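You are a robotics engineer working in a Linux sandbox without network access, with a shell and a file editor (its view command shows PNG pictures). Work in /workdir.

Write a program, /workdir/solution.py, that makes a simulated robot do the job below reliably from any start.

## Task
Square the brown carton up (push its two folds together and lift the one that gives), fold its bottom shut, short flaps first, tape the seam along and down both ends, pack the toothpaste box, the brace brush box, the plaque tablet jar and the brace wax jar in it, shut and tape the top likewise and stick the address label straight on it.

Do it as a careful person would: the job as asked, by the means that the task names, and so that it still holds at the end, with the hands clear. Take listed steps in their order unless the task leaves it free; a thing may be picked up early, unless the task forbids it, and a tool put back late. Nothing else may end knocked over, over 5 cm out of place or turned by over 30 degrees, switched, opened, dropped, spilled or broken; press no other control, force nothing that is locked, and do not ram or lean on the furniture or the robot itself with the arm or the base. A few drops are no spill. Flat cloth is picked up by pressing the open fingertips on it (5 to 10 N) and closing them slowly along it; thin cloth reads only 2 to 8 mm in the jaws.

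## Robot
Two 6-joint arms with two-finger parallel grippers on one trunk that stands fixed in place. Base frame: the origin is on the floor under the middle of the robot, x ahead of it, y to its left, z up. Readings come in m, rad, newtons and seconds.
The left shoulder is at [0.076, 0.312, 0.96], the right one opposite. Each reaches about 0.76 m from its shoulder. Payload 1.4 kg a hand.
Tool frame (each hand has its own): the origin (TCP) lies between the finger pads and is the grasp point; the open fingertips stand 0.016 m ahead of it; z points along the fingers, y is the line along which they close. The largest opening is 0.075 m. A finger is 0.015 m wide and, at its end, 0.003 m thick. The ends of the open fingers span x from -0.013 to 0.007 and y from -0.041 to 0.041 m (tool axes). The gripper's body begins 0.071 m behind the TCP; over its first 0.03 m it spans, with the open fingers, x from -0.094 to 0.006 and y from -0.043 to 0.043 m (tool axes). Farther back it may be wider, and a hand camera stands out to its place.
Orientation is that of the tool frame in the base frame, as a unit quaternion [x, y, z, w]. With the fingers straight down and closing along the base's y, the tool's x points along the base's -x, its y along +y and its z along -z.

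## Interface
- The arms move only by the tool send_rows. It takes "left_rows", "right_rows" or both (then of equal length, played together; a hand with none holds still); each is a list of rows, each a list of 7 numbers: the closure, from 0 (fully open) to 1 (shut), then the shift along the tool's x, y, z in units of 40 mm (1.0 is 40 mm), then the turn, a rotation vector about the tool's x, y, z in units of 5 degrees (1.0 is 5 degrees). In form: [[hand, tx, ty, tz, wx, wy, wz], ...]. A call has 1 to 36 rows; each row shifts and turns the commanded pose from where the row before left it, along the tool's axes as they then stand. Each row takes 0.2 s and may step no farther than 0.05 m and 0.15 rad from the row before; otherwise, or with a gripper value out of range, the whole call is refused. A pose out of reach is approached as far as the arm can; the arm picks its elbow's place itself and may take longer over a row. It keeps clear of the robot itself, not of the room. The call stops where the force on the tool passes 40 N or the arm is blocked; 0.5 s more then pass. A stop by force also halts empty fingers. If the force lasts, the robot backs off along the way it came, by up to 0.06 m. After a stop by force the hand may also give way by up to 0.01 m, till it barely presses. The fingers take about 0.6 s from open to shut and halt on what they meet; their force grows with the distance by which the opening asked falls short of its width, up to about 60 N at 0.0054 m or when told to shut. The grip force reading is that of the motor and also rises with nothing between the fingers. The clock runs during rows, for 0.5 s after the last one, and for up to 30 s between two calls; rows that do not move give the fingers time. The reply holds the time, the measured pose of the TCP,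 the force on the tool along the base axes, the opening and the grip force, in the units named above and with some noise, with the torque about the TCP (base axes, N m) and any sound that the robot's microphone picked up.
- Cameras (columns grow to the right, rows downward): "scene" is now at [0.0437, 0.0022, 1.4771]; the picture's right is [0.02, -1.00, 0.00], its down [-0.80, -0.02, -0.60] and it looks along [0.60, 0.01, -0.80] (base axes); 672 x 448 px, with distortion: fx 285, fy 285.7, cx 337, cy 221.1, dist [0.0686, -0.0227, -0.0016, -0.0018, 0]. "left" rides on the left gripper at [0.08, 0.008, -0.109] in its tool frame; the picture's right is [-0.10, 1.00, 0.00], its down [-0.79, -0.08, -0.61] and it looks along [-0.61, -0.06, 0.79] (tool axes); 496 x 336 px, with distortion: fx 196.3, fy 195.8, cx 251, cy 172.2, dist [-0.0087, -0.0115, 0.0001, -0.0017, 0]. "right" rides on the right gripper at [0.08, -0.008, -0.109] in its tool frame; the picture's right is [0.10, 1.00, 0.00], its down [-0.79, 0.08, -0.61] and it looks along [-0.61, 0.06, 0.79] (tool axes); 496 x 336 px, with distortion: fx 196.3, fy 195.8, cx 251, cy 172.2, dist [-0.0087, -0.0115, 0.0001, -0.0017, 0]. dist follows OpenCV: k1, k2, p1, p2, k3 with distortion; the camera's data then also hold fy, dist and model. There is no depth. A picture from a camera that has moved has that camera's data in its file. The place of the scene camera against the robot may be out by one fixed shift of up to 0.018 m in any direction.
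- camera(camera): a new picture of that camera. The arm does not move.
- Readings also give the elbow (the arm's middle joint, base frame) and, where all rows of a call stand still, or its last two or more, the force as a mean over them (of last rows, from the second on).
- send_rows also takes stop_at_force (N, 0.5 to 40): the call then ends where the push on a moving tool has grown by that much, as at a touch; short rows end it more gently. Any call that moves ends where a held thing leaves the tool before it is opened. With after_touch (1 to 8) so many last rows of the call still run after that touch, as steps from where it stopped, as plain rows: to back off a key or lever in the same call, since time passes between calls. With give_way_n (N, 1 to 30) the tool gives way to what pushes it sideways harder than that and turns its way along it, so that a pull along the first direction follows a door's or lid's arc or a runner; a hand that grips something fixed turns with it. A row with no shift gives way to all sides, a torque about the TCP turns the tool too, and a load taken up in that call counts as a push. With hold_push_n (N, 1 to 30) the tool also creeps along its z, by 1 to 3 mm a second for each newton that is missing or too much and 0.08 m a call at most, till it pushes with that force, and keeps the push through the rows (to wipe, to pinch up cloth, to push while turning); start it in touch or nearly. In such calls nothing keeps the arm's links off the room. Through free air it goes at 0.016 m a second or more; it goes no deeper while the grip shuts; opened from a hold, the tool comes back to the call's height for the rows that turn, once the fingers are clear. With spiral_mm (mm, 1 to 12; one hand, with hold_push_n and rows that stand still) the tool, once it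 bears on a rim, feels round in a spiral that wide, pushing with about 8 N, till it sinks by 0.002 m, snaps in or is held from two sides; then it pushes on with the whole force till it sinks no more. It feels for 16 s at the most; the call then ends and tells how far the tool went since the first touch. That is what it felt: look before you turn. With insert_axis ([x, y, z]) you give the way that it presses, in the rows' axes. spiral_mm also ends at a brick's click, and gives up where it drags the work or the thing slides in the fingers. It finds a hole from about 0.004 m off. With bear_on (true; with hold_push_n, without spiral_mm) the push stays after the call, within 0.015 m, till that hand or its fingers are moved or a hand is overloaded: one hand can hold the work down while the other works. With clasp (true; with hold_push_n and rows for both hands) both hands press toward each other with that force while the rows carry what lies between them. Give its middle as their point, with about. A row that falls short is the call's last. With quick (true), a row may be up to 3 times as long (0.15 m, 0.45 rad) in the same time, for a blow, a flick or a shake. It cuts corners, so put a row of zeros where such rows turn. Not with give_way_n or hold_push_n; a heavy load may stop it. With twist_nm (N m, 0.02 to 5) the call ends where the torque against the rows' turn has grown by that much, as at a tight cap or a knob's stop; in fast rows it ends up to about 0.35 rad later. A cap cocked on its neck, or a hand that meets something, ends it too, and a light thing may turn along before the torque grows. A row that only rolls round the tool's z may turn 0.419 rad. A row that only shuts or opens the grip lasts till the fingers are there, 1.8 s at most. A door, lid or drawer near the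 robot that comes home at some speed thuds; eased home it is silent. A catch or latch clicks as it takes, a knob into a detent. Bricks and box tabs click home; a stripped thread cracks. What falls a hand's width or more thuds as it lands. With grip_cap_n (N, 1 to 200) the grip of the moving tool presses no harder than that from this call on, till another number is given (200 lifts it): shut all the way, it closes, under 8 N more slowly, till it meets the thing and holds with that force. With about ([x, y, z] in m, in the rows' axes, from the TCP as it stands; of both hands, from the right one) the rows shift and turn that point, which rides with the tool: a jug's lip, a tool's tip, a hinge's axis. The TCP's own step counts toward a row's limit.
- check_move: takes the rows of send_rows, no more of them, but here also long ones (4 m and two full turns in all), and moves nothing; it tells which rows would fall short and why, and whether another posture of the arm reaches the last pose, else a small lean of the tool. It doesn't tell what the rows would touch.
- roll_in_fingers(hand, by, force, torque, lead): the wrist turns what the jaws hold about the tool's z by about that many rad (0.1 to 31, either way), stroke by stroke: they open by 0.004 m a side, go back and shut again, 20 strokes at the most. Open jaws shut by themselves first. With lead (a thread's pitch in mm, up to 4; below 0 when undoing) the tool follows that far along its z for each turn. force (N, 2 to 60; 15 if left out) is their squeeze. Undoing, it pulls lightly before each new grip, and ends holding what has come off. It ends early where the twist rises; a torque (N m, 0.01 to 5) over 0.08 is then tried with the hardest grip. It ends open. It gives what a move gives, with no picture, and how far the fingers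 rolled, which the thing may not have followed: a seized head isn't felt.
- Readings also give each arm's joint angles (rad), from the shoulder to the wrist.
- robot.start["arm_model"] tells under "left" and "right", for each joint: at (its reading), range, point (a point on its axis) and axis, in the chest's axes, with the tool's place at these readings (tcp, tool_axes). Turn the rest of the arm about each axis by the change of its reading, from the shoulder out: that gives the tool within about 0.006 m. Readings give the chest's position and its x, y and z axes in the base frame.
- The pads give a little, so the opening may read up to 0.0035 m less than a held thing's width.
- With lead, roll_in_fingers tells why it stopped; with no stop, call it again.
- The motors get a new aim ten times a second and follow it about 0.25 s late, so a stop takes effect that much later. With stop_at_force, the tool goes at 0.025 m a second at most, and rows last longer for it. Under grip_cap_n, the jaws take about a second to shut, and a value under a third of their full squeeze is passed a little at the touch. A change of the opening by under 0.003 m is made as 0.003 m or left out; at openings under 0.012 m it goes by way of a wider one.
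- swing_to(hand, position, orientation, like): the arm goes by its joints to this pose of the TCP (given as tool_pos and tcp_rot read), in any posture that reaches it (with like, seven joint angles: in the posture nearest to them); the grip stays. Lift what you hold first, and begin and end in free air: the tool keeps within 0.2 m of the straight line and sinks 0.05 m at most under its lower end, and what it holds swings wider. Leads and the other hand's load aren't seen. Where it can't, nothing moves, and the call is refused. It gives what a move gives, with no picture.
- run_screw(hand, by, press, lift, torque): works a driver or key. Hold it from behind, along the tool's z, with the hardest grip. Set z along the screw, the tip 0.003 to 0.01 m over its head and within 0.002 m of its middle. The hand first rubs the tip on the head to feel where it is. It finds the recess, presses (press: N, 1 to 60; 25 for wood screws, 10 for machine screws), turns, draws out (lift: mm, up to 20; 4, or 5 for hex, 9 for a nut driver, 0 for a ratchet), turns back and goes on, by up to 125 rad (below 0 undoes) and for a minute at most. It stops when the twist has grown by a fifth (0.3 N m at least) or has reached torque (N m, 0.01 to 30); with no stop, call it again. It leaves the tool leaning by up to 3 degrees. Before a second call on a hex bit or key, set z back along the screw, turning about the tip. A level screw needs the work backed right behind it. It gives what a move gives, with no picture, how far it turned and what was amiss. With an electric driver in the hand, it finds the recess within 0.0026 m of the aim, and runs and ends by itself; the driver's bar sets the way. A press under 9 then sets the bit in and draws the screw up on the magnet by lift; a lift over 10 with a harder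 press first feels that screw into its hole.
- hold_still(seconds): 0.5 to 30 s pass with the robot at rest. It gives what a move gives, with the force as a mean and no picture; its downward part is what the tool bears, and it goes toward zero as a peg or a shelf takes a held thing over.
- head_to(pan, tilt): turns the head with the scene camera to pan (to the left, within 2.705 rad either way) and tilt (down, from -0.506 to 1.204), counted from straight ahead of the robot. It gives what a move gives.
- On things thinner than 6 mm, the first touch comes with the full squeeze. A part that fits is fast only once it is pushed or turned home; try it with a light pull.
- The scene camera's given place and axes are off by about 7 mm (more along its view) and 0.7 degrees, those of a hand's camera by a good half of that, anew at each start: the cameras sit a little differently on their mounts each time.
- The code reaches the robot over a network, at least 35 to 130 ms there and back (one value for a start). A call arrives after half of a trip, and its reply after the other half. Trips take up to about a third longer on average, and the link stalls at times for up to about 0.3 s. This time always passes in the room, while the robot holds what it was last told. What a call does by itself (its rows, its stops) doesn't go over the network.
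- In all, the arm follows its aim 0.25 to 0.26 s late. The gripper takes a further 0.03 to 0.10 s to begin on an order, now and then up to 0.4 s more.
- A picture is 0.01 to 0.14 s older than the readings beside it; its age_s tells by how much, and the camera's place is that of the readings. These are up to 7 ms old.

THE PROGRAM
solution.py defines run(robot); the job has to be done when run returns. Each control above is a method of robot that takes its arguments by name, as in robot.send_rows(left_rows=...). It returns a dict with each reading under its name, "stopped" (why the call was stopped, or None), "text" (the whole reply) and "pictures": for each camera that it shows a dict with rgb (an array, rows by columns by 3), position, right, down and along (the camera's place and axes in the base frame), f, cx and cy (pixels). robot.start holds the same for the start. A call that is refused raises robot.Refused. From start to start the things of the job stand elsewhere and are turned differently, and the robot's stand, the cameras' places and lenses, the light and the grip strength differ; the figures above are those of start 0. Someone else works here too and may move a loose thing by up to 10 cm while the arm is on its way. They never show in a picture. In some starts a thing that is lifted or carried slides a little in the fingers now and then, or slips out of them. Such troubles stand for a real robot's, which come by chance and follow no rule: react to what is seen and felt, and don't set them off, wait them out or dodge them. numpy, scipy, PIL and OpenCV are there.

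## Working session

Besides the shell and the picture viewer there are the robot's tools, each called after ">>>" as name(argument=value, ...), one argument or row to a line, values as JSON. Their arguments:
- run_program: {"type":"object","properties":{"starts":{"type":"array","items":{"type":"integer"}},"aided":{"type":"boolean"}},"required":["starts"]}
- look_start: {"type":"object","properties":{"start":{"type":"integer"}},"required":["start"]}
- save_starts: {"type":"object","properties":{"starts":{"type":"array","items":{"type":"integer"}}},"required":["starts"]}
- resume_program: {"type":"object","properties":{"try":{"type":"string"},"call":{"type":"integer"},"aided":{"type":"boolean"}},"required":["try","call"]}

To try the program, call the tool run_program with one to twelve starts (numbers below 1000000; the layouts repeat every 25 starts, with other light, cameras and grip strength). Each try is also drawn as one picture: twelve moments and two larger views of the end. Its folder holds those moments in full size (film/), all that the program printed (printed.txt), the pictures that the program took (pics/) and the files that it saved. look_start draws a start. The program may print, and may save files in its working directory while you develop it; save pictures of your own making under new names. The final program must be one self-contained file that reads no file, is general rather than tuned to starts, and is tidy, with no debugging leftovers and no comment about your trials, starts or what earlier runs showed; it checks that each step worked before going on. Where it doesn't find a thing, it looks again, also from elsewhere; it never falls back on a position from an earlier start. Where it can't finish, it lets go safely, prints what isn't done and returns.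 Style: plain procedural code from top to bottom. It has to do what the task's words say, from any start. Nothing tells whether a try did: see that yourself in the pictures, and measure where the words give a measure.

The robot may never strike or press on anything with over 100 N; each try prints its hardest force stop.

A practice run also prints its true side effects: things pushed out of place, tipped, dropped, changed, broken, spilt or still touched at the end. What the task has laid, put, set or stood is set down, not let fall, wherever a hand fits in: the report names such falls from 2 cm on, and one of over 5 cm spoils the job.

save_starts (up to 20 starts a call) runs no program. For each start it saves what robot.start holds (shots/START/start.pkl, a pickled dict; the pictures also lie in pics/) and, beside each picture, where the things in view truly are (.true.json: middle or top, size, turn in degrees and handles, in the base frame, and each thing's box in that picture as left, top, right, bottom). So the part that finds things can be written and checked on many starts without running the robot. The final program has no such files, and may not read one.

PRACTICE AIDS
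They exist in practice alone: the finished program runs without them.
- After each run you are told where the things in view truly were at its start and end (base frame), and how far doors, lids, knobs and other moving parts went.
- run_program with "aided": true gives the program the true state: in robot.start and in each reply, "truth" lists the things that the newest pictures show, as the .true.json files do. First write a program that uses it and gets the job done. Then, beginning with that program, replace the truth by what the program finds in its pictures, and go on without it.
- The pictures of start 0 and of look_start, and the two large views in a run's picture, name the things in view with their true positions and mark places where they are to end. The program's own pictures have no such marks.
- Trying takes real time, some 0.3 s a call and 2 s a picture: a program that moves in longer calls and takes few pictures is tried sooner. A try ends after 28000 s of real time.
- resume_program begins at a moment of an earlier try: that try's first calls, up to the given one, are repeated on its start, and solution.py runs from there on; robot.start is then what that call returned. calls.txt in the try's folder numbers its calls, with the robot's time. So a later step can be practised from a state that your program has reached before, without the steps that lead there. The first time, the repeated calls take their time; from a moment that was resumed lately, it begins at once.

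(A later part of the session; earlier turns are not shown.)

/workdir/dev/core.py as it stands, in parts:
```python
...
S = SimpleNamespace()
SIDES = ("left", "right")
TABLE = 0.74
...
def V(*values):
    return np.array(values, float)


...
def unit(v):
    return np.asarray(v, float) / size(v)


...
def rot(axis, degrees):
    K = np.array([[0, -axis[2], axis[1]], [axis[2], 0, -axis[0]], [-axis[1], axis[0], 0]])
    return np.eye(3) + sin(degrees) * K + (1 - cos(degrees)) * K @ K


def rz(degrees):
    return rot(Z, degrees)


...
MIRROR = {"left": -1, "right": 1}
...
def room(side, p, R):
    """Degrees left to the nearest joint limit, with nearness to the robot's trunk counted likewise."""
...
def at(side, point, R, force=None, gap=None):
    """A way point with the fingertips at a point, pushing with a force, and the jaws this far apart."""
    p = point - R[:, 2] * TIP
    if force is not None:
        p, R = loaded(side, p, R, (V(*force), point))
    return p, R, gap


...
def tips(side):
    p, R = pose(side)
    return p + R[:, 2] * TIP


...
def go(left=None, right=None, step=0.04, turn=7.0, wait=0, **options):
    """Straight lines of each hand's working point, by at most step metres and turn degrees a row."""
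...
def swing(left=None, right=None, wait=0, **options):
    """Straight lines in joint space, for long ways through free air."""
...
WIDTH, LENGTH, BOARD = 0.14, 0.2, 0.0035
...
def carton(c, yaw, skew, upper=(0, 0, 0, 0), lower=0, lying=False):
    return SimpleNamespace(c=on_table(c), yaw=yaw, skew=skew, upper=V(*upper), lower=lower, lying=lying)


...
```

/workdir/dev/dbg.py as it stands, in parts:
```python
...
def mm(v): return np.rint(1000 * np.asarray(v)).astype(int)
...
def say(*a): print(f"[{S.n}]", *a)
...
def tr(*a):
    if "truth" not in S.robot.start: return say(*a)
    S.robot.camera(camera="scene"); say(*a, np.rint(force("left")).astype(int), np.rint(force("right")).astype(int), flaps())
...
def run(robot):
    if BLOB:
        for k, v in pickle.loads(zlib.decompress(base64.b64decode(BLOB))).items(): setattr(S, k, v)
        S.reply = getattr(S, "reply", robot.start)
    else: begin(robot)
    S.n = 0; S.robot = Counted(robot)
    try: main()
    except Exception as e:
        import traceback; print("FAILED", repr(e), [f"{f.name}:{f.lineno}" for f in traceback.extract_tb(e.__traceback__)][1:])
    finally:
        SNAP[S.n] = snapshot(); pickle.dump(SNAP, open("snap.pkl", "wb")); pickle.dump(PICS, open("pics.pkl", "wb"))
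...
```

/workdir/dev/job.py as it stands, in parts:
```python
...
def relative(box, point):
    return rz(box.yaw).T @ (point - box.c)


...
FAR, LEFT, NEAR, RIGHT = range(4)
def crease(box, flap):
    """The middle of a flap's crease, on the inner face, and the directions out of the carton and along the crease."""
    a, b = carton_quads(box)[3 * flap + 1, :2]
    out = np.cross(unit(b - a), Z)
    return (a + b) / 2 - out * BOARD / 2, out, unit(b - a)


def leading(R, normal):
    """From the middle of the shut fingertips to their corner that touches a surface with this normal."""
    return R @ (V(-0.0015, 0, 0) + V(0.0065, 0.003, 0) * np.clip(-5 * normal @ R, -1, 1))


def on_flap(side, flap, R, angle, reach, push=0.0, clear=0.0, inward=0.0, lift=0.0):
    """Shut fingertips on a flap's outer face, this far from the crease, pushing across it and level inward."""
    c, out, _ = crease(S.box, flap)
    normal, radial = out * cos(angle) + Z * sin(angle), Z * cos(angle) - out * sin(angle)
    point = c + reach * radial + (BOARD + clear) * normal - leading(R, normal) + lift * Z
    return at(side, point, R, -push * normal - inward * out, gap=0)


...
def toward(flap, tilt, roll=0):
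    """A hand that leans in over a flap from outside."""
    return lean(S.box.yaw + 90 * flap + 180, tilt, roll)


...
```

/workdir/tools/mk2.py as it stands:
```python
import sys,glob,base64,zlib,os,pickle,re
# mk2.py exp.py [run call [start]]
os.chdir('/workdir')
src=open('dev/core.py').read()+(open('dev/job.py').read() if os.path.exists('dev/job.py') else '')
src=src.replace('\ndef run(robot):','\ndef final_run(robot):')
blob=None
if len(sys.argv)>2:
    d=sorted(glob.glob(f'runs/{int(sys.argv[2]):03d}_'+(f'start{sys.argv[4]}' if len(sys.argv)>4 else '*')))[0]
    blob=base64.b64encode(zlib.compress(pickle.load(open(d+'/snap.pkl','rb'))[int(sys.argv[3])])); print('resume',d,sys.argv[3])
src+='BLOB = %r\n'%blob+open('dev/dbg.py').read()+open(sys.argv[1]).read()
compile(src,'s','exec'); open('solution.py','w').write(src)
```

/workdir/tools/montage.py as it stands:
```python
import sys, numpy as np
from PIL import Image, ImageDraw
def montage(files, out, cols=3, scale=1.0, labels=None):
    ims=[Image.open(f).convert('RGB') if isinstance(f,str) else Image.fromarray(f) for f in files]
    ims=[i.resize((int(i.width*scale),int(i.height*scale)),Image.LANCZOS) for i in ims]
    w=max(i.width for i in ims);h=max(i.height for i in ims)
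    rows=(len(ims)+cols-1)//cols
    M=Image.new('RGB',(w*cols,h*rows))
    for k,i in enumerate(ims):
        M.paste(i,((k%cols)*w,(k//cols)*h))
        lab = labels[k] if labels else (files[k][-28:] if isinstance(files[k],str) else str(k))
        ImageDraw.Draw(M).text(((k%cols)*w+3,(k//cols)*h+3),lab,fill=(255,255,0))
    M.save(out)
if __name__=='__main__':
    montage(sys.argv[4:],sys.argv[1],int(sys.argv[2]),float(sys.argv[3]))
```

```bash
cd /workdir && cat dev/steps.py; ls tools
```

```text
TABLE = 0.74
def flat_truth():
    pic("scene"); t = S.truth["brown carton"]; c = V(*t["centre"]); c[2] = TABLE
    return c, t["yaw"] + 90
def take_gun(g, yaw, reverse):
    G = rz(yaw)
    S.gp = V(-0.045 if reverse else -0.085, -0.018, -0.002); S.gR = rot([0,1,0], -20) @ DOWN @ rz(180*reverse)
    h = g + G @ S.gp; R = G @ S.gR; o = g + G @ ROLLER
    swing(right=(h + V(0,0,0.1), R, 0.3)); go(right=(h, R), dp=0.015); go(right=(None, None, 1), wait=3, grip_cap_n=200); show("grip", "right")
    go(right=[gun_cmd(o + V(0,0,0.01), G), gun_cmd(o + V(0,0,0.05), G)], dp=0.015); S.gun = (o + V(0,0,0.05), G, V(0,0,0))
def lay_gun(g, yaw):
    G = rz(yaw); o = g + G @ ROLLER
    go(right=[gun_cmd(o + V(0,0,0.05), G), gun_cmd(o + V(0,0,0.015), G)], dp=0.03)
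    go(right=gun_cmd(o + V(0,0,-0.002), G, w=0), dp=0.005); go(right=(None, None, 0.3), wait=2)
    p, R = S.cmd["right"]; go(right=(p + V(0,0,0.1), R))
def drag_flat(c, yaw, c2, yaw2):
    P = {"left": V(0, 0.04, 0.01), "right": V(0, -0.17, 0.012)}; R = {"left": lean(-45, 15), "right": lean(20, 15)}
    a = {s: c + rz(yaw) @ P[s] for s in SIDES}; b = {s: c2 + rz(yaw2) @ P[s] for s in SIDES}
    swing(**{s: at(s, a[s] + V(0,0,0.12), R[s], g=1) for s in SIDES})
    go(**{s: at(s, a[s] + V(0,0,0.025), R[s]) for s in SIDES})
    go(**{s: [at(s, a[s] - V(0,0,0.003), R[s]), at(s, a[s], R[s], (0,0,-4))] for s in SIDES}, dp=0.005)
    goal = {s: tipat(s) + b[s] - a[s] for s in SIDES}
    for _ in range(3):
        go(**{s: at(s, b[s], R[s], (0,0,-4)) for s in SIDES}, dp=0.012)
        lag = {s: (goal[s] - tipat(s)) * V(1,1,0) for s in SIDES}; print("drag lag", [np.round(lag[s]*1000) for s in SIDES])
        if max(np.linalg.norm(v) for v in lag.values()) < 0.004: break
        b = {s: b[s] + lag[s] for s in SIDES}
    go(**{s: at(s, tipat(s), R[s], (0,0,-2)) for s in SIDES}, dp=0.012)
    go(**{s: at(s, tipat(s) + V(0,0,0.06), R[s]) for s in SIDES}, dp=0.02)
def square(c, yaw, x, hold=0):
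    G = rz(yaw); W = lambda *v: c + G @ V(*v); loc = lambda s: G.T @ (tipat(s) - c)
    RL = G @ lean(-90, 28, -90); RR = G @ lean(90, 18, 90); w = 0.015; zc = 0.0032
    L = lambda F, N=18: at("left", W(x, 0.108, 0.002), RL, G @ V(0, -F, -N))
    swing(left=at("left", W(x, 0.112, 0.07), RL, g=1), right=at("right", W(x, -0.262, 0.08), RR, g=1 - w/0.075))
    go(left=at("left", W(x, 0.11, 0.02), RL), right=at("right", W(x, -0.262, 0.02), RR), dp=0.02)
    go(left=at("left", W(x, 0.108, 0.002), RL, RL[:,2]*4), right=at("right", W(x, -0.262, zc - 0.002), RR, RR[:,2]*3), dp=0.005)
    go(left=L(0), dp=0.005); z = loc("right")[2]; print("table", loc("left"), loc("right"))
    go(right=at("right", W(x, -0.232, zc - 0.002), RR, G @ V(0,3,-3)), dp=0.005); y = loc("right")[1]
    def rep(tag): tr(f"{tag} {np.round(loc('left')*1000).astype(int)}{np.round(loc('right')*1000).astype(int)}")
    rep("contact"); y = loc("left")[1] - 0.34
    def arc(th, F, N=0, ln=18, H=0):
        a = np.radians(th); d = V(0, 0.14*(1-np.cos(a)), 0.14*np.sin(a) - 0.005); u = unit(V(0,0.34,0) - d)
        return at("right", W(*(V(x,y,z) + d)), G @ lean(90, ln, 90), G @ (u*F + V(0,H,-N)))
    go(left=L(4), right=arc(2, 7, 2), dp=0.005); rep("2"); y = loc("right")[1]
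    go(left=L(5), right=arc(8, 7), dp=0.005)
    go(left=L(12), right=arc(10, 18), dp=0.01, dr=0.04); rep("10")
    go(right=arc(20, 17), dp=0.006, dr=0.04); rep("20")
    go(left=L(7), right=[arc(26, 14), arc(32, 11), arc(45, 8)], dp=0.01, dr=0.04); rep("45")
    go(left=L(4, 14), right=[arc(58, 6, 0, 22), arc(70, 5, 0, 26), arc(80, 4.5, 0, 30), arc(90, 4.5, 0, 30), arc(95, 4, 3, 30)], dp=0.012, dr=0.04); rep("95")
    go(left=[at("left", W(x, 0.13, 0.04), RL), at("left", W(x, 0.25, 0.12), RL), at("left", W(x, 0.33, 0.2), G@lean(-90,10,-90))], dp=0.03)
    go(right=[arc(105, 0, 5, 30, 1)] + [arc(t, 0, 3, 30) for t in (115, 125, 133, 139)], dp=0.012); rep("139")
    def off(): go(right=[arc(t, 0, 1, 30) for t in (130, 120, 110, 100)] + [at("right", W(x, -0.075, 0.16), G @ lean(90, 30, 90)), at("right", W(x, -0.085, 0.19), G @ lean(90, 35, 90))], dp=0.015); tr("free")
    off()
def pinchR(al, bend=0):
    a = np.radians(al)
    return rot([0,1,0], bend) @ frame_zx(V(np.cos(a), -np.sin(a), 0), V(np.sin(a), np.cos(a), 0))
def walls(*keys):
    pic("scene")
    for t in S.last["truth"]:
        if t["name"].startswith("brown") and (not keys or any(k in t["name"] for k in keys)): print("  ", t["name"][13:], t.get("centre", t.get("top")), t.get("now"), t.get("yaw"), t.get("tilt"))
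def stand_up(roof, yaw, b2, yaw2, al=35, bend=30, foot=0.1205):
    """roof: centre of the wall on top; b2: foot centre after"""
    G = rz(yaw); P = V(-0.095, 0.01, 0); p0 = roof + G @ P; R0 = G @ pinchR(al, bend)
    swing(left=at("left", p0 + G @ V(-0.05, 0.02, 0.06), R0, g=0.25))
    go(left=[at("left", p0 + G @ V(-0.04, 0.015, -0.005), R0), at("left", p0 + V(0,0,-0.005), R0)], dp=0.015); tr("in")
    go(left=at("left", p0 + V(0.004,0,0.025), R0, g=1), dp=0.004, grip_cap_n=20); tr("pinched"); show("", "left")
    c0 = roof - V(0,0,0.0715)
    def pose(f, up=0.012, over=0):
        a = np.pi/2*f; B = rz(yaw + (yaw2-yaw)*f); c = c0 + (b2 - c0)*f; c[2] = TABLE + foot*np.sin(a) + 0.0735*np.cos(a) + up
        return at("left", c + B @ rot([0,1,0], 90*f) @ (P + V(0,0,0.0715)), B @ pinchR(al, max(bend, 90*f + over)))
    go(left=[pose(f) for f in (0.1,0.2,0.33,0.5)], dp=0.015, dr=0.1); tr("half")
    go(left=[pose(f, 0.02, 8) for f in (0.65,0.8,1)], dp=0.015, dr=0.1); tr("hang"); walls("wall")
    go(left=pose(1, -0.002), dp=0.005, dr=0.04); tr("down")
    p, R = S.cmd["left"]; go(left=(p, R, 0.3), wait=4); go(left=(p - R[:,2]*0.07, R), dp=0.02); tr("free")
def box_truth():
    pic("scene"); t = S.truth["brown carton inside"]; f = S.truth["brown carton"]
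    yaw = f["yaw"] + 90
    if "brown carton left wall" in [x["name"] for x in S.last["truth"]]:
        c = V(*S.truth["brown carton left wall"]["centre"]) - rz(yaw) @ V(0, 0.1, 0)
    else: c = V(*t["top"])
    c[2] = TABLE
    return c, yaw
def stroke_R(yaw, az, ln, sd, roll): return rz(yaw + az + 180) @ rot([1,0,0], sd) @ rot([0,1,0], -ln) @ DOWN @ rz(roll)
def flap_pt(c, yaw, az, half, zc, a, side=0, r=0.05, off=0.005):
    a = np.radians(a); out = rz(yaw + az) @ V(1,0,0); n = out*np.cos(a) + V(0,0,np.sin(a)); e = -out*np.sin(a) + V(0,0,np.cos(a))
    return V(c[0], c[1], zc) + out*half + rz(yaw + az) @ V(0, side, 0) + e*r + n*off, n
def break_pair(c, yaw, zc, half, cfg, first, F):
    """cfg: side -> (azimuth of the wall, R, offset along the hinge)"""
    def pose(s, a, r, F=0, off=0.005, up=0, H=0):
        az, R, sd = cfg[s]; p, n = flap_pt(c, yaw, az, half, zc, a, sd, r, off)
        return at(s, p + V(0,0,up), R, -n*F - rz(yaw + az) @ V(H,0,0), 1)
    def rep(tag):
        m = lambda s: np.round(rz(yaw + cfg[s][0]).T @ (tipat(s) - V(c[0], c[1], zc))*1000).astype(int)
        tr(f"{tag} {m('left')}{m('right')}")
    A = first; B = "left" if A == "right" else "right"; cs = lambda a: np.cos(np.radians(a))
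    swing(**{A: pose(A, 0, 0.057, 0, 0.035, 0.05), B: pose(B, 0, 0.057, 0, 0.035, 0.05)})
    go(**{A: pose(A, 0, 0.057, 0, 0.025), B: pose(B, 0, 0.022, 0, 0.025)}, dp=0.02)
    for a0 in (0, 35):
        way = [(0, 0), (12, F), (25, F), (45, 0.75*F), (65, 0.6*F)]
        go(**{A: [pose(A, a, 0.057, f) for a, f in way[:3]], B: [pose(B, a0, 0.022, H=f*cs(a)) for a, f in way[:3]]}, dp=0.005); rep("25")
        go(**{A: [pose(A, a, 0.057, f) for a, f in way[3:]], B: [pose(B, a0, 0.022, H=f*cs(a)) for a, f in way[3:]]}, dp=0.005); rep("65")
        if a0 == 0: go(**{A: [pose(A, 50, 0.055), pose(A, 35, 0.05, 0, 0.008), pose(A, 35, 0.022, 0, 0.012)], B: [pose(B, 0, 0.022), pose(B, 0, 0.03, 0, 0.015), pose(B, 0, 0.057, 0, 0.015)]}, dp=0.01); rep("swap")
        else: go(**{A: [pose(A, 55, 0.052, 2)], B: [pose(B, 35, 0.022, 0, 0.008), pose(B, 35, 0.052, 0, 0.01), pose(B, 55, 0.052, 2)]}, dp=0.008); rep("both")
        A, B = B, A
    return pose
def seam_R(yaw, sd=30, ln=0): return rz(yaw + 270) @ rot([1,0,0], -ln) @ rot([0,1,0], -sd) @ DOWN

def gun_now():
    t = gun_truth(); return V(*t["centre"]) + rz(t["yaw"]) @ V(0.0, 0.0, 0), t["yaw"]
def gun_state(c, yaw, zc, tag=""):
    p, Gf = gun_at(); B = rz(yaw); d = B.T @ (p - V(c[0], c[1], zc)); t = B[:, 1]
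    b = np.degrees(np.arctan2(-Gf[:,0] @ t, -Gf[2,0])); F = B.T @ (force("right") + V(0,0,4))
    print(f"[{S.n}] {tag} vuz={np.round(d*1000).astype(int)} b={b:.0f} F={np.round(F,1)} w={S.last['right_gripper_width']:.4f}", S.last.get("sound") or "")
def drag_top(c, yaw, c2, yaw2, z, F=2):
    P = {"left": V(0, 0.065, z), "right": V(0, -0.065, z)}; R = {"left": lean(-45, 35, -45), "right": lean(35, 35, 45)}
    spot = lambda s, f: V(*(c + (c2 - c)*f)[:2], 0) + rz(yaw + (yaw2 - yaw)*f) @ P[s]
    swing(**{s: at(s, spot(s, 0) + V(0,0,0.08), R[s], g=1) for s in SIDES})
    go(**{s: at(s, spot(s, 0) + V(0,0,0.02), R[s]) for s in SIDES})
    go(**{s: [at(s, spot(s, 0) - V(0,0,0.003), R[s]), at(s, spot(s, 0), R[s], (0,0,-F))] for s in SIDES}, dp=0.005); tr("on top")
    off = {s: tipat(s) - spot(s, 0) for s in SIDES}; lag = {s: V(0,0,0) for s in SIDES}
    for f in (0.25, 0.5, 0.75, 1, 1, 1):
        go(**{s: at(s, spot(s, f) + lag[s], R[s], (0,0,-F)) for s in SIDES}, dp=0.008)
        e = {s: (spot(s, f) + off[s] - tipat(s)) * V(1,1,0) for s in SIDES}; lag = {s: lag[s] + 0.8*e[s] for s in SIDES}
        tr(f"turn {f} {[np.round(1000*e[s][:2]).tolist() for s in SIDES]}")
        if f == 1 and max(np.linalg.norm(v) for v in e.values()) < 0.004: break
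    go(**{s: at(s, tipat(s), R[s], (0,0,-1)) for s in SIDES}, dp=0.012)
    go(**{s: at(s, tipat(s) + V(0,0,0.05), R[s]) for s in SIDES}, dp=0.02); tr("left alone")
def flip(c, yaw, F=7, pv=-0.04, ph=0.078):
    B = rz(yaw); sg = {"left": 1, "right": -1}; R = {s: lean(yaw - sg[s]*73, 65, -sg[s]*90) for s in SIDES}
    def pose(v, z, f=0, out=0): return {s: at(s, c + B @ V(v, sg[s]*(0.102 + out), z), R[s], B @ V(0, -sg[s]*f, -0.4*(f > 3)), 1) for s in SIDES}
    def way(L): return {s: [pose(*a)[s] for a in L] for s in SIDES}
    def rep(tag): tr(f"{tag} {[np.round(1000*B.T@(tipat(s)-c)).astype(int).tolist() for s in SIDES]}")
    swing(**pose(pv, 0.22, 0, 0.06)); go(**way([(pv, ph + 0.03, 0, 0.03), (pv, ph, 0, 0.025)]), dp=0.02)
    go(**way([(pv, ph, 0, -0.004), (pv, ph, F)]), dp=0.004); rep("clasp")
    for v, z in ((pv + 0.01, 0.11), (pv + 0.02, 0.135), (pv + 0.01, 0.16), (-0.065, 0.165)):
        go(**pose(v, z, F), dp=0.006); rep("up")
    r = np.hypot(0.07 - pv, 0.174 - ph); a1 = np.degrees(np.arctan2(0.07 - pv, 0.174 - ph))
    for a in (5, 20, 35, a1):
        go(**pose(-0.07 + r*np.sin(np.radians(a)), r*np.cos(np.radians(a)) - 0.003, F), dp=0.006); rep("over")
    go(**way([(-pv, 0.174 - ph, 0), (-pv, 0.174 - ph, 0, 0.03)]), dp=0.006); rep("free")
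    go(**pose(-pv, 0.2, 0, 0.07))
def tumble(c, yaw, F=7, pv=-0.035, ph=0.11, ln=83, az=72):
    B = rz(yaw); sg = {"left": 1, "right": -1}; R = {s: lean(yaw - sg[s]*az, ln, -sg[s]*90) for s in SIDES}
    def pose(v, z, f=0, out=0): return {s: at(s, c + B @ V(v, sg[s]*(0.102 + out), z), R[s], B @ V(0, -sg[s]*f, 0), 1) for s in SIDES}
    def way(L): return {s: [pose(*a)[s] for a in L] for s in SIDES}
    def rep(tag): tr(f"{tag} {[np.round(1000*B.T@(tipat(s)-c)).astype(int).tolist() for s in SIDES]}")
    swing(**pose(pv, 0.2, 0, 0.05)); go(**way([(pv, ph + 0.03, 0, 0.03), (pv, ph, 0, 0.025)]), dp=0.02)
    go(**way([(pv, ph, 0, -0.004), (pv, ph, F)]), dp=0.004); rep("clasp")
    r = np.hypot(0.07 - pv, ph); a0 = np.degrees(np.arctan2(0.07 - pv, ph))
    for v, z in ((pv + 0.01, ph + 0.02), (pv + 0.02, ph + 0.04), (pv + 0.02, r + 0.015), (pv, r + 0.02), (pv - 0.02, r + 0.02)):
        go(**pose(v, z, F), dp=0.006); rep("up")
    for v, z in ((pv - 0.01, 0.14), (pv, 0.07 - pv - 0.003)):
        go(**pose(v, z, F), dp=0.006); rep("down")
    go(**way([(pv, 0.07 - pv, 0), (pv, 0.07 - pv, 0, 0.03)]), dp=0.006); rep("free")
    go(**pose(pv, 0.2, 0, 0.07))
def pR(yaw, cam, lam, mu): return rz(yaw + cam + 180) @ rot([0,1,0], -lam) @ DOWN @ rot([1,0,0], mu)
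def things(*keys):
    pic("scene")
    for t in S.last["truth"]:
        if any(k in t["name"] for k in keys): print("  ", t["name"], np.round(1000*V(*t.get("centre", t.get("top")))).astype(int), t.get("yaw"), t.get("tilt"))
def pack(name, c, yaw, cam, v, u, z, lam, mu, w, h, pick_cam, pick_mu, shift=0, depth=0.014):
    t = S.truth[name]; p = V(*t["centre"]) + V(0, shift, 0); R = pR(0, pick_cam, lam, pick_mu); top = p[2] + h/2
    g = 1 - min(0.075, w + 0.025)/0.075; p[2] = top - depth
    ax = rz(60) @ V(1,0,0)
    best = lambda pt, R: max(((min(margin("left", *tip(pt, rot(ax, -a) @ R))[0], 12) - a*0.01, a) for a in range(0, 45, 5)))[1]
    lean_at = lambda pt, R: rot(ax, -best(pt, R)) @ R
    over = V(min(p[0], 0.5), p[1], TABLE + 0.2); over = at("left", over, lean_at(over, R))
    swing(left=[over, at("left", p - R[:,2]*0.03 + V(0,0,0.05), R, g=g)]); pic("left")
    go(left=[at("left", p - R[:,2]*0.03, R), at("left", p, R)], dp=0.015); pic("left")
    go(left=(None, None, 1), wait=6, grip_cap_n=15); show(name[:6], "left")
    go(left=at("left", p + V(0,0,0.06), R), dp=0.02); pic("left")
    R2 = pR(yaw, cam, lam, mu); q = c + rz(yaw) @ V(v, u, z - 0.016)
    hi = V(q[0], q[1], TABLE + 0.205)
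    swing(left=[over, at("left", hi, lean_at(hi, R2))]); pic("left")
    way = [V(q[0], q[1], TABLE + zz) for zz in (0.16, 0.12, 0.09, 0.07)]
    go(left=[at("left", x, lean_at(x, R2)) for x in way], dp=0.015); pic("left"); show("in", "left")
    if np.linalg.norm(meas("left")[0] - S.cmd["left"][0]) > 0.015: raise SystemExit("blocked")
    go(left=at("left", q, R2), dp=0.005); show("down", "left"); things(name)
    go(left=(None, None, 1 - (S.last["left_gripper_width"] + 0.01)/0.075), wait=3)
    go(left=[at("left", x, lean_at(x, R2)) for x in way[::-1] + [hi]], dp=0.02); things(name); carton_truth(); pic("left")
def short_flaps(c, yaw, zc):
    az = {"left": 90, "right": 270}
    break_pair(c, yaw, zc, 0.1, {s: (az[s], stroke_R(yaw, az[s], 50, 0, 0), 0) for s in SIDES}, "right", 6.5)
    def pose(s, a, F=0, off=0.005, up=0):
        ln = np.interp(a, [55, 90, 115, 135, 150], [50, 40, 35, 28, 21])
        p, n = flap_pt(c, yaw, az[s], 0.1, zc, a, 0, 0.048, off); return at(s, p + V(0,0,up), stroke_R(yaw, az[s], ln, 0, 0), -n*F, 1)
    U = rz(yaw + 90); m = lambda s: np.round(U.T @ (tipat(s) - V(c[0], c[1], zc))*1000).astype(int)
    go(**{s: [pose(s, a, 3) for a in (70, 85, 100, 120)] for s in SIDES}, dp=0.006); tr(f"120 {m('left')}{m('right')}")
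    for a in (135, 145, 150):
        go(**{s: pose(s, a, 4.5) for s in SIDES}, dp=0.004); tr(f"{a} {m('left')}{m('right')}")
    go(**{s: [pose(s, x, 0) for x in (140, 120, 100, 80)] + [pose(s, 70, 0, 0.02, 0.08)] for s in SIDES}, dp=0.01); tr("free")
def pinch_turn(c, yaw, zc, c2, yaw2, sv=-1, al=45, u=0.01):
    def pose(f, up=0, g=None):
        B = rz(yaw + (yaw2 - yaw)*f); b = c + (c2 - c)*f
        return at("left", V(b[0], b[1], zc + 0.042 + up) + B @ V(sv*0.0715, u, 0), B @ pinchR(al, 90), g=g)
    swing(left=pose(0, 0.07, 0.3)); pic("left"); go(left=pose(0), dp=0.015)
    go(left=(None, None, 1), wait=6, grip_cap_n=25); tr("pinched")
    go(left=[pose(f, 0.003) for f in (0.25, 0.5, 0.75, 1)], dp=0.012, dr=0.07); tr("turned"); pic("left")
    go(left=(None, None, 0.4), wait=3); go(left=pose(1, 0.07), dp=0.02); tr("free")
def long_flaps(c, yaw, zc):
    RL = seam_R(yaw); RR = stroke_R(yaw, 180, 50, 0, -90); cfg = {"left": (0, RL, 0.04), "right": (180, RR, -0.04)}
    pose = break_pair(c, yaw, zc, 0.07, cfg, "left", 9)
    go(**{s: [pose(s, 75, 0.05, 5), pose(s, 90, 0.045, 9, 0.0)] for s in SIDES}, dp=0.005); tr("both down")
    go(**{s: [pose(s, 70, 0.04, 0, 0.01), pose(s, 50, 0.04, 0, 0.02), pose(s, 50, 0.04, 0, 0.04, 0.04)] for s in SIDES}, dp=0.01)
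def heard(r): return "".join(l for l in r["text"].split("\n") if "heard" in l)
last.py
mk.py
mk2.py
montage.py
ortho.py
```

```bash
cd /workdir && cat runs/067_start1/printed.txt | head -50; ls runs/067_start1 runs/067_start1/film; cat runs/037_start1/printed.txt | head -40; cat runs/059_start1/printed.txt | head -40
```

```text
[2]   sight left 51/0.42/102 [ 1 -1  3] [-0.2  0.6  0.4] [-1  1]
[4]   sight right 61/0.50/117 [-1  1  4] [-0.6 -0.  -0.4] [1 0]
[4] MARK inspected [411  20] yaw 10.3 skew 101.2 [-2 -1  1 -1] err [0 5 0] LW=78 |[339  17 861] -80 90
[4] [ 0.   0.1  0.1  3.3  2.6 -1.6] [-0.   0.1  0.   1.9 -1.5 -2.2]
[9] bend 3 6.0 25 [  0 -80 223] [ -6  93 194] [0 1 0] [ 3 -1  1] LW=52 RBF=2 |[359  14 861] -49 90
[11] bend 3 5.6 44 [  1 -60 212] [ -4  95 193] [0 2 0] [ 1 -1  0] LW=44 |[348  25 861] -41 90
[13] bend 3 4.3 60 [  4 -50 201] [ -2 100 190] [0 1 1] [ 2 -2  1] LW=42 RBF=2 |[347  32 861] -39 90
[17] bend 1 6.0 24 [-11  84 220] [  2 -73 195] [-2  2  1] [ 0 -1 -1] LBF=2 LW=47 |[345   2 862] -35 90
[19] bend 1 5.7 46 [-18  68 205] [  1 -74 194] [ 0  2 -1] [3 0 0] LBF=2 LW=41 RBF=2 |[338  -9 862] -29 90
[21] bend 1 4.2 61 [-18  50 201] [  1 -79 193] [-2  1  3] [ 0 -1  0] LBF=2 LW=37 RBF=2 |[337 -14 861] -27 90
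[24] 120 [118, 122] [-3  4  5] [ 2 -2  4] LBF=2 LW=17 RBF=2 |[337  12 861] -17 90
[26] 152 [129, 155] [-7  4 14] [ 0 -3  9] FTF=-2 LBF=2 LW=15 RBF=2 |[337  16 861] -17 90
[29]   scene ['-17/22', '-18/20', '-19/18', '-22/16', '-20/21'] 0.22
FAILED Trouble('the carton is not to be seen as it should be') ['main:1070', 'fold_short_flaps:946', 'find_carton:571', 'require:27']
runs/067_start1:
calls.txt
film
film.png
pics
pics.pkl
printed.txt
snap.pkl
solution.py

runs/067_start1/film:
00_152s.png
01_152s.png
02_162s.png
03_167s.png
04_169s.png
05_171s.png
06_178s.png
07_180s.png
08_187s.png
09_190s.png
10_199s.png
11_199s.png
[ 0.422 -0.004  0.74 ] 40.0
[64] touch [0 0 0][ 2 -1  1] LBF=4 LW=77 RBF=3 RW=77 |[359 -37 861] -49 90
[66] 3,3 [95 22 60][-91 -12  56] [0 2 2][ 4 -2  0] LBF=9 LW=78 RBF=8 RW=78 |[359 -38 861] -49 90
[68] 3,3 [92 22 58][-89 -13  56] [-3  2  2][ 0 -3  2] LBF=12 LW=78 RBF=10 RW=78 |[359 -38 861] -49 90
[70] 4.5,4.5 [87 23 57][-84 -12  55] [-5  4  2][ 3 -3  2] LBF=15 LW=82 RBF=14 RW=82 |[361 -43 861] -49 90
[72] 6.0,6.0 [83 23 56][-76 -12  53] [-3  4  2][ 2 -3  2] LBF=21 LW=83 RBF=20 RW=83 |[361 -43 861] -48 90
[74] 6.0,6.0 [78 24 53][-72 -13  52] [-3  3  4][ 4 -3  4] LBF=27 LW=83 RBF=27 RW=83 |[361 -43 861] -48 90
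[76] 6.0,6.0 [73 24 50][-68 -13  49] [-3  3  4][ 2 -4  1] FBF=-2 LBF=33 LW=83 RBF=32 RW=83 |[361 -43 861] -48 90
[78] 6.0,6.0 [69 24 47][-64 -14  47] [-3  4  4][ 4 -2  4] BBF=-2 FBF=-2 LBF=39 LW=83 RBF=37 RW=83 |[362 -43 861] -49 90
[80] 6.0,7.5 [64 24 40][-51 -11  38] [-2  3  3][5 0 4] BBF=-2 FBF=-2 LBF=51 LW=86 RBF=51 RW=86 |[361 -44 861] -49 90
[82] 5.0,6.5 [59 24 33][-45 -11  28] [-2  2  3][2 0 4] BBF=-2 FBF=-2 LBF=61 LW=86 RBF=64 RW=86 |[361 -44 861] -49 90
[84] 5.0,5.5 [55 24 23][-42 -10  20] [-2  1  4][3 2 5] BBF=-2 FBF=-2 LBF=74 LW=87 RBF=74 RW=87 |[361 -45 861] -49 90
[86] 4.0,5.5 [53 23 10][-40 -10   8] [-1  1  4][1 0 4] BBF=-2 FBF=-2 LBF=88 LW=87 RBF=88 RW=87 |[361 -45 861] -49 90
[88] 3.0,4.5 [53 24 -3][-42  -9  -3] [-1  2  5][0 1 3] BBF=-2 FBF=-2 LBF=104 LW=87 RBF=102 RW=87 |[361 -45 861] -49 90
[90] 2.0,3.5 [ 51  22 -14][-47 -10 -14] [ 2 -1  3][0 1 4] BBF=-2 FBF=-2 LBF=116 LW=87 RBF=115 RW=87 |[361 -45 861] -49 90
[92] 1.0,2.5 [ 45  22 -22][-48 -12 -23] [ 1 -1  2][1 1 3] BBF=-2 FBF=-2 LBF=121 LW=87 RBF=125 RW=87 |[361 -45 861] -49 90
[94] 2.5,2.5 [ 51  22 -30][-51 -12 -29] [ 2 -2  2][-2  1  3] BBF=-2 LBF=129 LW=87 RBF=131 RW=87 |[361 -45 861] -49 90
[96] free [0 1 0][-1  0 -1] BBF=-2 LBF=71 LW=87 RBF=72 RW=87 |[361 -45 861] -49 90
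CHECKPOINT d 96
[365] 25 [98  0 36][68  0 55] [0 4 1][ 1 -4  1] FBF=90 LBF=90 LTF=8 LW=87 RBF=90 RTF=30 RW=87 |[503  19 792] -79 90
[367] 65 [103   1  32][45 -1 33] [-2  0  0][ 0 -1  2] BBF=90 LBF=90 LTF=2 LW=87 RBF=90 RTF=62 RW=87 |[503  19 792] -79 90
[369] swap [117   1  60][93  1 29] [ 0  0 -1][0 0 0] BBF=90 LBF=90 LTF=2 LW=87 RBF=90 RTF=29 RW=87 |[503  19 792] -79 90
[371] 25 [78  4 62][77  0 28] [-1  4  1][ 0 -2  0] BBF=90 LBF=90 LTF=23 LW=87 RBF=90 RTF=39 RW=87 |[503  18 792] -79 90
[373] 65 [51  4 38][80  1 27] [-3  2  5][-2 -2  2] FBF=90 LBF=90 LTF=62 LW=87 RBF=90 RTF=37 RW=87 |[503  18 792] -79 90
[375] both [56  2 44][62  0 35] [0 0 3][ 0 -2  3] FBF=90 LBF=90 LTF=55 LW=87 RBF=90 RTF=48 RW=87 |[503  18 792] -79 90
[377] 120 [54 -2 -6][-55  -4 -12] [ 0 -2  4][0 1 4] FBF=90 LBF=90 LTF=117 LW=87 RBF=90 RTF=113 RW=87 |[503  18 792] -79 90
[379] 135 [ 65   3 -25][-66   2 -33] [ 1 -3  2][-3  1  1] BBF=90 FBF=90 LBF=90 LTF=146 LW=87 RBF=90 RTF=143 RW=87 |[503  18 792] -79 90
[381] 145 [ 66   1 -27][-74   3 -39] [-1 -3  3][-1  2  1] BBF=90 FBF=90 LBF=90 LTF=146 LW=87 RBF=90 RTF=155 RW=87 |[503  18 792] -79 90
[383] 150 [ 66  -1 -27][-77   3 -41] [ 1 -4  3][-1  3  2] BBF=90 FBF=90 LBF=90 LTF=146 LW=87 RBF=90 RTF=159 RW=87 |[503  18 792] -79 90
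[385] free [-2  0 -1][-1 -1  0] FBF=90 LBF=90 LTF=84 LW=87 RBF=90 RTF=87 RW=87 |[503  18 792] -79 90
[0.432 0.004 0.74 ] 11.0
[392] pinched [0 0 0][ 1 -1  0] BBF=90 BTF=2 FBF=90 LTF=84 LW=87 RBF=90 RTF=87 RW=87 |[507  20 792] -79 90
[394] turned [-1  2 -2][1 0 0] BBF=90 BTF=-2 FBF=90 LTF=84 LW=87 RBF=90 RTF=87 RW=87 |[482  59 792] -33 90
[398] free [-1  1  0][1 0 1] BBF=90 FBF=90 LTF=84 LW=87 RBF=90 RTF=87 RW=87 |[482  59 792] -33 90
[ 0.443 -0.001  0.74 ] 57.0
```

```bash
cd /workdir
cat > tmp/t.py <<'EOF'
exec(open('/workdir/dev/o.py').read())
for c in ((0.42,-0.055),(0.42,0.02),(0.49,0.095),(0.49,-0.055)):
    S.box=carton(V(*c),10,102)
    print(c)
    for tilt,roll,fw in ((20,90,0),(20,90,15),(20,90,30),(35,90,0),(35,90,15),(5,90,20),(5,90,30),(20,0,0),(20,0,20)):
        out=[]
        for side,flap in (("left",LEFT),("right",RIGHT)):
            s=MIRROR[side]
            for rr in (roll*s,-roll*s):
                R=rz(10)@rot(Y,-fw)@rz(-10)@toward(flap,tilt,rr)
                out.append(round(min(room(side,*on_flap(side,flap,R,a,0.057)[:2]) for a in (0,30,60))))
        print('  ',tilt,roll,fw,out, np.round((rz(10)@rot(Y,-fw)@rz(-10)@toward(LEFT,tilt,-roll))[:,0],1))
EOF
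python3 tmp/t.py
```

```text
(0.42, -0.055)
   20 90 0 [19, -17, 3, -60] [-1.  -0.2 -0. ]
   20 90 15 [36, -16, 26, -60] [-1.  -0.2 -0.3]
   20 90 30 [53, -17, 49, -60] [-0.9 -0.2 -0.5]
   35 90 0 [36, -18, 4, -61] [-1.  -0.2 -0. ]
   35 90 15 [52, -19, 26, -61] [-1.  -0.2 -0.3]
   5 90 20 [23, -9, 31, -52] [-0.9 -0.2 -0.3]
   5 90 30 [34, -8, 46, -52] [-0.9 -0.2 -0.5]
   20 0 0 [20, 20, 8, 8] [-0.2  0.9 -0.3]
   20 0 20 [43, 43, 36, 36] [-0.   0.9 -0.3]
(0.42, 0.02)
   20 90 0 [19, -28, 2, -48] [-1.  -0.2 -0. ]
   20 90 15 [36, -26, 28, -47] [-1.  -0.2 -0.3]
   20 90 30 [53, -27, 51, -47] [-0.9 -0.2 -0.5]
   35 90 0 [31, -32, 10, -54] [-1.  -0.2 -0. ]
   35 90 15 [47, -32, 33, -53] [-1.  -0.2 -0.3]
   5 90 20 [29, -19, 27, -40] [-0.9 -0.2 -0.3]
   5 90 30 [41, -18, 43, -40] [-0.9 -0.2 -0.5]
   20 0 0 [21, 21, 8, 8] [-0.2  0.9 -0.3]
   20 0 20 [44, 44, 40, 40] [-0.   0.9 -0.3]
(0.49, 0.095)
   20 90 0 [5, -44, -10, -43] [-1.  -0.2 -0. ]
   20 90 15 [29, -43, -10, -42] [-1.  -0.2 -0.3]
   20 90 30 [51, -43, 29, -43] [-0.9 -0.2 -0.5]
   35 90 0 [14, -49, -10, -46] [-1.  -0.2 -0. ]
   35 90 15 [36, -49, -10, -46] [-1.  -0.2 -0.3]
   5 90 20 [28, -36, -10, -37] [-0.9 -0.2 -0.3]
   5 90 30 [43, -36, 7, -38] [-0.9 -0.2 -0.5]
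   20 0 0 [10, 10, -10, -10] [-0.2  0.9 -0.3]
   20 0 20 [41, 41, 21, 21] [-0.   0.9 -0.3]
(0.49, -0.055)
   20 90 0 [-10, -22, -16, -62] [-1.  -0.2 -0. ]
   20 90 15 [28, -22, 16, -62] [-1.  -0.2 -0.3]
   20 90 30 [49, -23, 44, -62] [-0.9 -0.2 -0.5]
   35 90 0 [25, -23, -17, -60] [-1.  -0.2 -0. ]
   35 90 15 [45, -24, 15, -60] [-1.  -0.2 -0.3]
   5 90 20 [13, -16, 22, -55] [-0.9 -0.2 -0.3]
   5 90 30 [30, -16, 41, -55] [-0.9 -0.2 -0.5]
   20 0 0 [3, 3, -15, -15] [-0.2  0.9 -0.3]
   20 0 20 [38, 38, 33, 33] [-0.   0.9 -0.3]
```

```bash
cd /workdir && cat > dev/e2.py <<'EOF'
def main():
    flaps_ = {"left": LEFT, "right": RIGHT}
    def R_(side, tilt, roll, fw): return rz(S.box.yaw) @ rot(Y, -fw) @ rz(-S.box.yaw) @ toward(flaps_[side], tilt, roll * MIRROR[side])
    def way(side, R, off, F=0, clear=0, lift=0, gap=0):
        c, out, along = crease(S.box, flaps_[side]); c2, _, along2 = crease(S.box, flaps_[SIDES[side == "left"]])
        p = c + off * along + (0.05 + lift) * Z + (BOARD + clear) * out - leading(R, out) - out * gap / 2
        line = unit(c2 + off * along2 - c - off * along)
        return at(side, p, R, F * line, gap)
    for tilt, roll, fw, gap in ((20, 90, 20, 0), (35, 90, 20, 0), (8, 90, 25, 0.04), (20, 0, 20, 0)):
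        R = {s: R_(s, tilt, roll, fw) for s in SIDES}; say("pose", tilt, roll, fw, gap)
        swing(**{s: way(s, R[s], 0.02, 0, 0.015 * (not gap), 0.05, gap) for s in SIDES})
        go(**{s: way(s, R[s], 0.02, 0, 0.015, 0, gap) if not gap else (lambda w: w)(at(s, tips(s) * V(1, 1, 0) + Z * (TABLE + 0.1673 + 0.05), R[s])) for s in SIDES}, step=0.015)
        for F in (0, 1.5, 3):
            go(**{s: way(s, R[s], 0.02, F, -0.002 - (0.01 + gap / 2 - 0.01 - gap / 2), 0, 0)[:2] if not gap else at(s, crease(S.box, flaps_[s])[0] + 0.02 * crease(S.box, flaps_[s])[2] + 0.05 * Z - (gap / 2 - 0.002) * crease(S.box, flaps_[s])[1], R[s], -F * MIRROR[s] * -1 * (rz(S.box.yaw - (-1) * 11) @ Y)) for s in SIDES}, step=0.005)
            tr(F, mm(relative(S.box, tips("left"))), mm(relative(S.box, tips("right"))))
        go(**{s: [way(s, R[s], 0.02, 0, 0.01, 0, gap), way(s, R[s], 0.02, 0, 0.01, 0.05, gap)] for s in SIDES}, step=0.008); tr("off")
EOF
python3 - <<'EOF'
import re
s=open('/workdir/dev/e2.py').read()
s='''def main():
    flaps_ = {"left": LEFT, "right": RIGHT}
    def R_(side, tilt, roll, fw): return rz(S.box.yaw) @ rot(Y, -fw) @ rz(-S.box.yaw) @ toward(flaps_[side], tilt, roll * MIRROR[side])
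    def way(side, R, off, F=0, clear=0, lift=0, gap=0):
        c, out, along = crease(S.box, flaps_[side]); c2, _, along2 = crease(S.box, flaps_[SIDES[side == "left"]])
        p = c + off * along + (0.05 + lift) * Z + (BOARD + clear) * out - (out * gap / 2 if gap else leading(R, out))
        line = unit(c2 + off * along2 - c - off * along)
        return at(side, p, R, F * line, gap)
    for tilt, roll, fw, gap in ((20, 90, 20, 0), (35, 90, 20, 0), (8, 90, 25, 0.04), (20, 0, 20, 0)):
        R = {s: R_(s, tilt, roll, fw) for s in SIDES}; say("pose", tilt, roll, fw, gap)
        swing(**{s: way(s, R[s], 0.02, 0, 0.015, 0.05, gap) for s in SIDES})
        go(**{s: way(s, R[s], 0.02, 0, 0.015, 0, gap) for s in SIDES}, step=0.015)
        for F in (0, 1.5, 3):
            go(**{s: way(s, R[s], 0.02, F, -0.002, 0, gap) for s in SIDES}, step=0.005)
            tr(F, mm(relative(S.box, tips("left"))), mm(relative(S.box, tips("right"))))
        go(**{s: [way(s, R[s], 0.02, 0, 0.012, 0, gap), way(s, R[s], 0.02, 0, 0.012, 0.05, gap)] for s in SIDES}, step=0.008); tr("off")
'''
open('/workdir/dev/e2.py','w').write(s)
EOF
python3 tools/mk2.py dev/e2.py 67 4 && python3 - <<'EOF'
exec(open('/workdir/dev/o.py').read())
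S.box=carton(V(0.41,0.02),0,102)
for f in range(4): print(f, crease(S.box,f))
EOF
```

```text
resume runs/067_start1 4
0 (array([0.478, 0.005, 0.911]), array([1., 0., 0.]), array([0., 1., 0.]))
1 (array([0.41 , 0.12 , 0.908]), array([ 0.208,  0.978, -0.   ]), array([-0.978,  0.208,  0.   ]))
2 (array([0.342, 0.035, 0.911]), array([-1.,  0.,  0.]), array([ 0., -1.,  0.]))
3 (array([ 0.41 , -0.08 ,  0.908]), array([-0.208, -0.978,  0.   ]), array([ 0.978, -0.208,  0.   ]))
```

>>> resume_program(
  try="runs/067_start1",
  call=4,
  aided=true,
)

```text
start 1: the program ran to its end; ended at 52 s after 40 calls; force stops 0; side effects: none; picture: runs/068_start1/film.png
truly, at the start (base frame, m): brown carton middle [0.454, 0.01, 0.742], turned -90.0 degrees; toothpaste box middle [0.559, 0.249, 0.759], turned -91.0 degrees; brown carton inside top [0.409, 0.01, 0.813], turned -90.0 degrees; brace brush box middle [0.476, 0.251, 0.755], turned -91.0 degrees; plaque tablet jar middle [0.382, 0.292, 0.764], turned -91.0 degrees; brace wax jar middle [0.381, 0.214, 0.76], turned -91.0 degrees; address label middle [0.452, -0.475, 0.815], turned -99.0 degrees; folded teal t-shirt middle [0.444, 0.482, 0.792], turned -90.0 degrees; folded teal t-shirt middle [0.445, 0.483, 0.771], turned -89.0 degrees; label feeder middle [0.483, -0.479, 0.777], turned -99.0 degrees; folded teal t-shirt middle [0.449, 0.476, 0.75], turned -91.0 degrees; red tape gun middle [0.463, -0.299, 0.769], turned 2.0 degrees; brown carton back bottom flap middle [0.368, -0.13, 0.751], turned to 0.0 degrees (shut 90.0, open 0.0); white goods tray middle [0.461, 0.251, 0.745], turned -91.0 degrees; brown carton back wall middle [0.454, -0.13, 0.751], turned to 178.0 degrees (shut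 90.0, open 0.0)
truly, at the end (base frame, m): brown carton middle [0.454, 0.01, 0.742], turned -90.0 degrees; toothpaste box middle [0.559, 0.249, 0.759], turned -91.0 degrees; brown carton inside top [0.409, 0.01, 0.813], turned -90.0 degrees; brace brush box middle [0.476, 0.251, 0.755], turned -91.0 degrees; plaque tablet jar middle [0.382, 0.292, 0.764], turned -91.0 degrees; brace wax jar middle [0.381, 0.214, 0.76], turned -91.0 degrees; address label middle [0.452, -0.475, 0.815], turned -99.0 degrees; brown carton left wall middle [0.454, 0.04, 0.748], turned to 2.0 degrees (shut 90.0, open 0.0); brown carton left bottom flap middle [0.371, 0.04, 0.748], turned to 0.0 degrees (shut 90.0, open 0.0); brown carton front bottom flap middle [0.367, 0.01, 0.742], turned to 0.0 degrees (shut 90.0, open 0.0); brown carton left top flap middle [0.536, 0.04, 0.748], turned to 0.0 degrees (shut 90.0, open 0.0); brown carton back wall middle [0.454, -0.13, 0.751], turned to 178.0 degrees (shut 90.0, open 0.0); white goods tray middle [0.461, 0.251, 0.745], turned -91.0 degrees; brown carton back bottom flap middle [0.368, -0.13, 0.751], turned to 0.0 degrees (shut 90.0, open 0.0); brown carton back top flap middle [0.54, -0.13, 0.751], turned to 0.0 degrees (shut 90.0, open 0.0); brown carton right bottom flap middle [0.372, -0.16, 0.744], turned to -0.0 degrees (shut 90.0, open 0.0)
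truly, parts that move: brown carton back bottom flap turns from 90 (shut) to 0 (open) degrees: 0 at the start, 0 to 0 on the way, 0 at the end; brown carton back wall turns from 90 (shut) to 0 (open) degrees: 178 at the start, 178 to 178 on the way, 178 at the end; brown carton left bottom flap turns from 90 (shut) to 0 (open) degrees: 0 at the start, 0 to 0 on the way, 0 at the end; brown carton front bottom flap turns from 90 (shut) to 0 (open) degrees: 0 at the start, 0 to 0 on the way, 0 at the end; brown carton left wall turns from 90 (shut) to 0 (open) degrees: 2 at the start, 2 to 2 on the way, 2 at the end; brown carton left top flap turns from 90 (shut) to 0 (open) degrees: 0 at the start, 0 to 0 on the way, 0 at the end; brown carton front top flap turns from 90 (shut) to 0 (open) degrees: 0 at the start, 0 to 0 on the way, 0 at the end; brown carton back top flap turns from 90 (shut) to 0 (open) degrees: 0 at the start, 0 to 0 on the way, 0 at the end
[0] pose 20 90 20 0
[4] 0 [25 31 91] [-299 -511  161] [0 1 0] [ 0 -1  0] LW=2 |[454  10 742] -90 0
[6] 1.5 [28 24 94] [-292 -509  161] [ 1 -1  0] [ 0  0 -1] LW=2 |[454  10 742] -90 0
[8] 3 [31 18 96] [-284 -505  162] [-1  1  0] [-1  1  0] LW=2 |[454  10 742] -90 0
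[10] off [ 1  0 -1] [-1  2 -1] LW=2 |[454  10 742] -90 0
[10] pose 35 90 20 0
[14] 0 [24 32 90] [-300 -512  161] [-1  0  0] [0 1 0] LW=2 |[454  10 742] -90 0
[16] 1.5 [26 28 92] [-292 -509  162] [-1  1  0] [ 0  1 -1] LW=2 |[454  10 742] -90 0
[18] 3 [29 20 97] [-285 -506  164] [1 0 0] [0 1 0] LW=2 |[454  10 742] -90 0
[20] off [1 0 0] [0 0 1] LW=2 |[454  10 742] -90 0
[20] pose 8 90 25 0.04
[24] 0 [19  7 89] [-277 -517  155] [ 0  2 -1] [-1  0  0] LW=2 |[454  10 742] -90 0
[26] 1.5 [24 -2 91] [-268 -516  155] [-2  4  1] [ 0  0 -1] LW=2 |[454  10 742] -90 0
[28] 3 [ 29 -12  93] [-259 -513  153] [-1  1 -1] [0 0 1] LW=2 |[454  10 742] -90 0
[30] off [ 0  0 -1] [0 0 0] LW=2 |[454  10 742] -90 0
[30] pose 20 0 20 0
[34] 0 [23 35 91] [-304 -516  161] [-3  2  0] [-1  1  0] LW=2 |[454  10 742] -90 0
[36] 1.5 [27 26 94] [-295 -515  159] [1 0 0] [-2  1 -1] LW=2 |[454  10 742] -90 0
[38] 3 [32 17 97] [-287 -511  159] [1 0 0] [ 1 -1  0] LW=2 |[454  10 742] -90 0
[40] off [ 2 -2 -1] [-1  0  0] LW=2 |[454  10 742] -90 0
```

```bash
cd /workdir && sed -n '84,90p' runs/067_start1/calls.txt | cut -c1-120; sed -i 's/    S.n = 0; S.robot = Counted(robot)/    S.n = getattr(S, "n", 0); S.robot = Counted(robot)/' dev/dbg.py && sed -i 's/^def main():/def main():\n    S.n = 88/' dev/e2.py && python3 tools/mk2.py dev/e2.py 67 4
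```

```text
84 151.9 s camera
85 155.2 s send_rows
86 155.4 s camera
87 159.0 s send_rows
88 159.1 s camera
89 162.0 s send_rows
90 163.7 s send_rows
resume runs/067_start1 4
```

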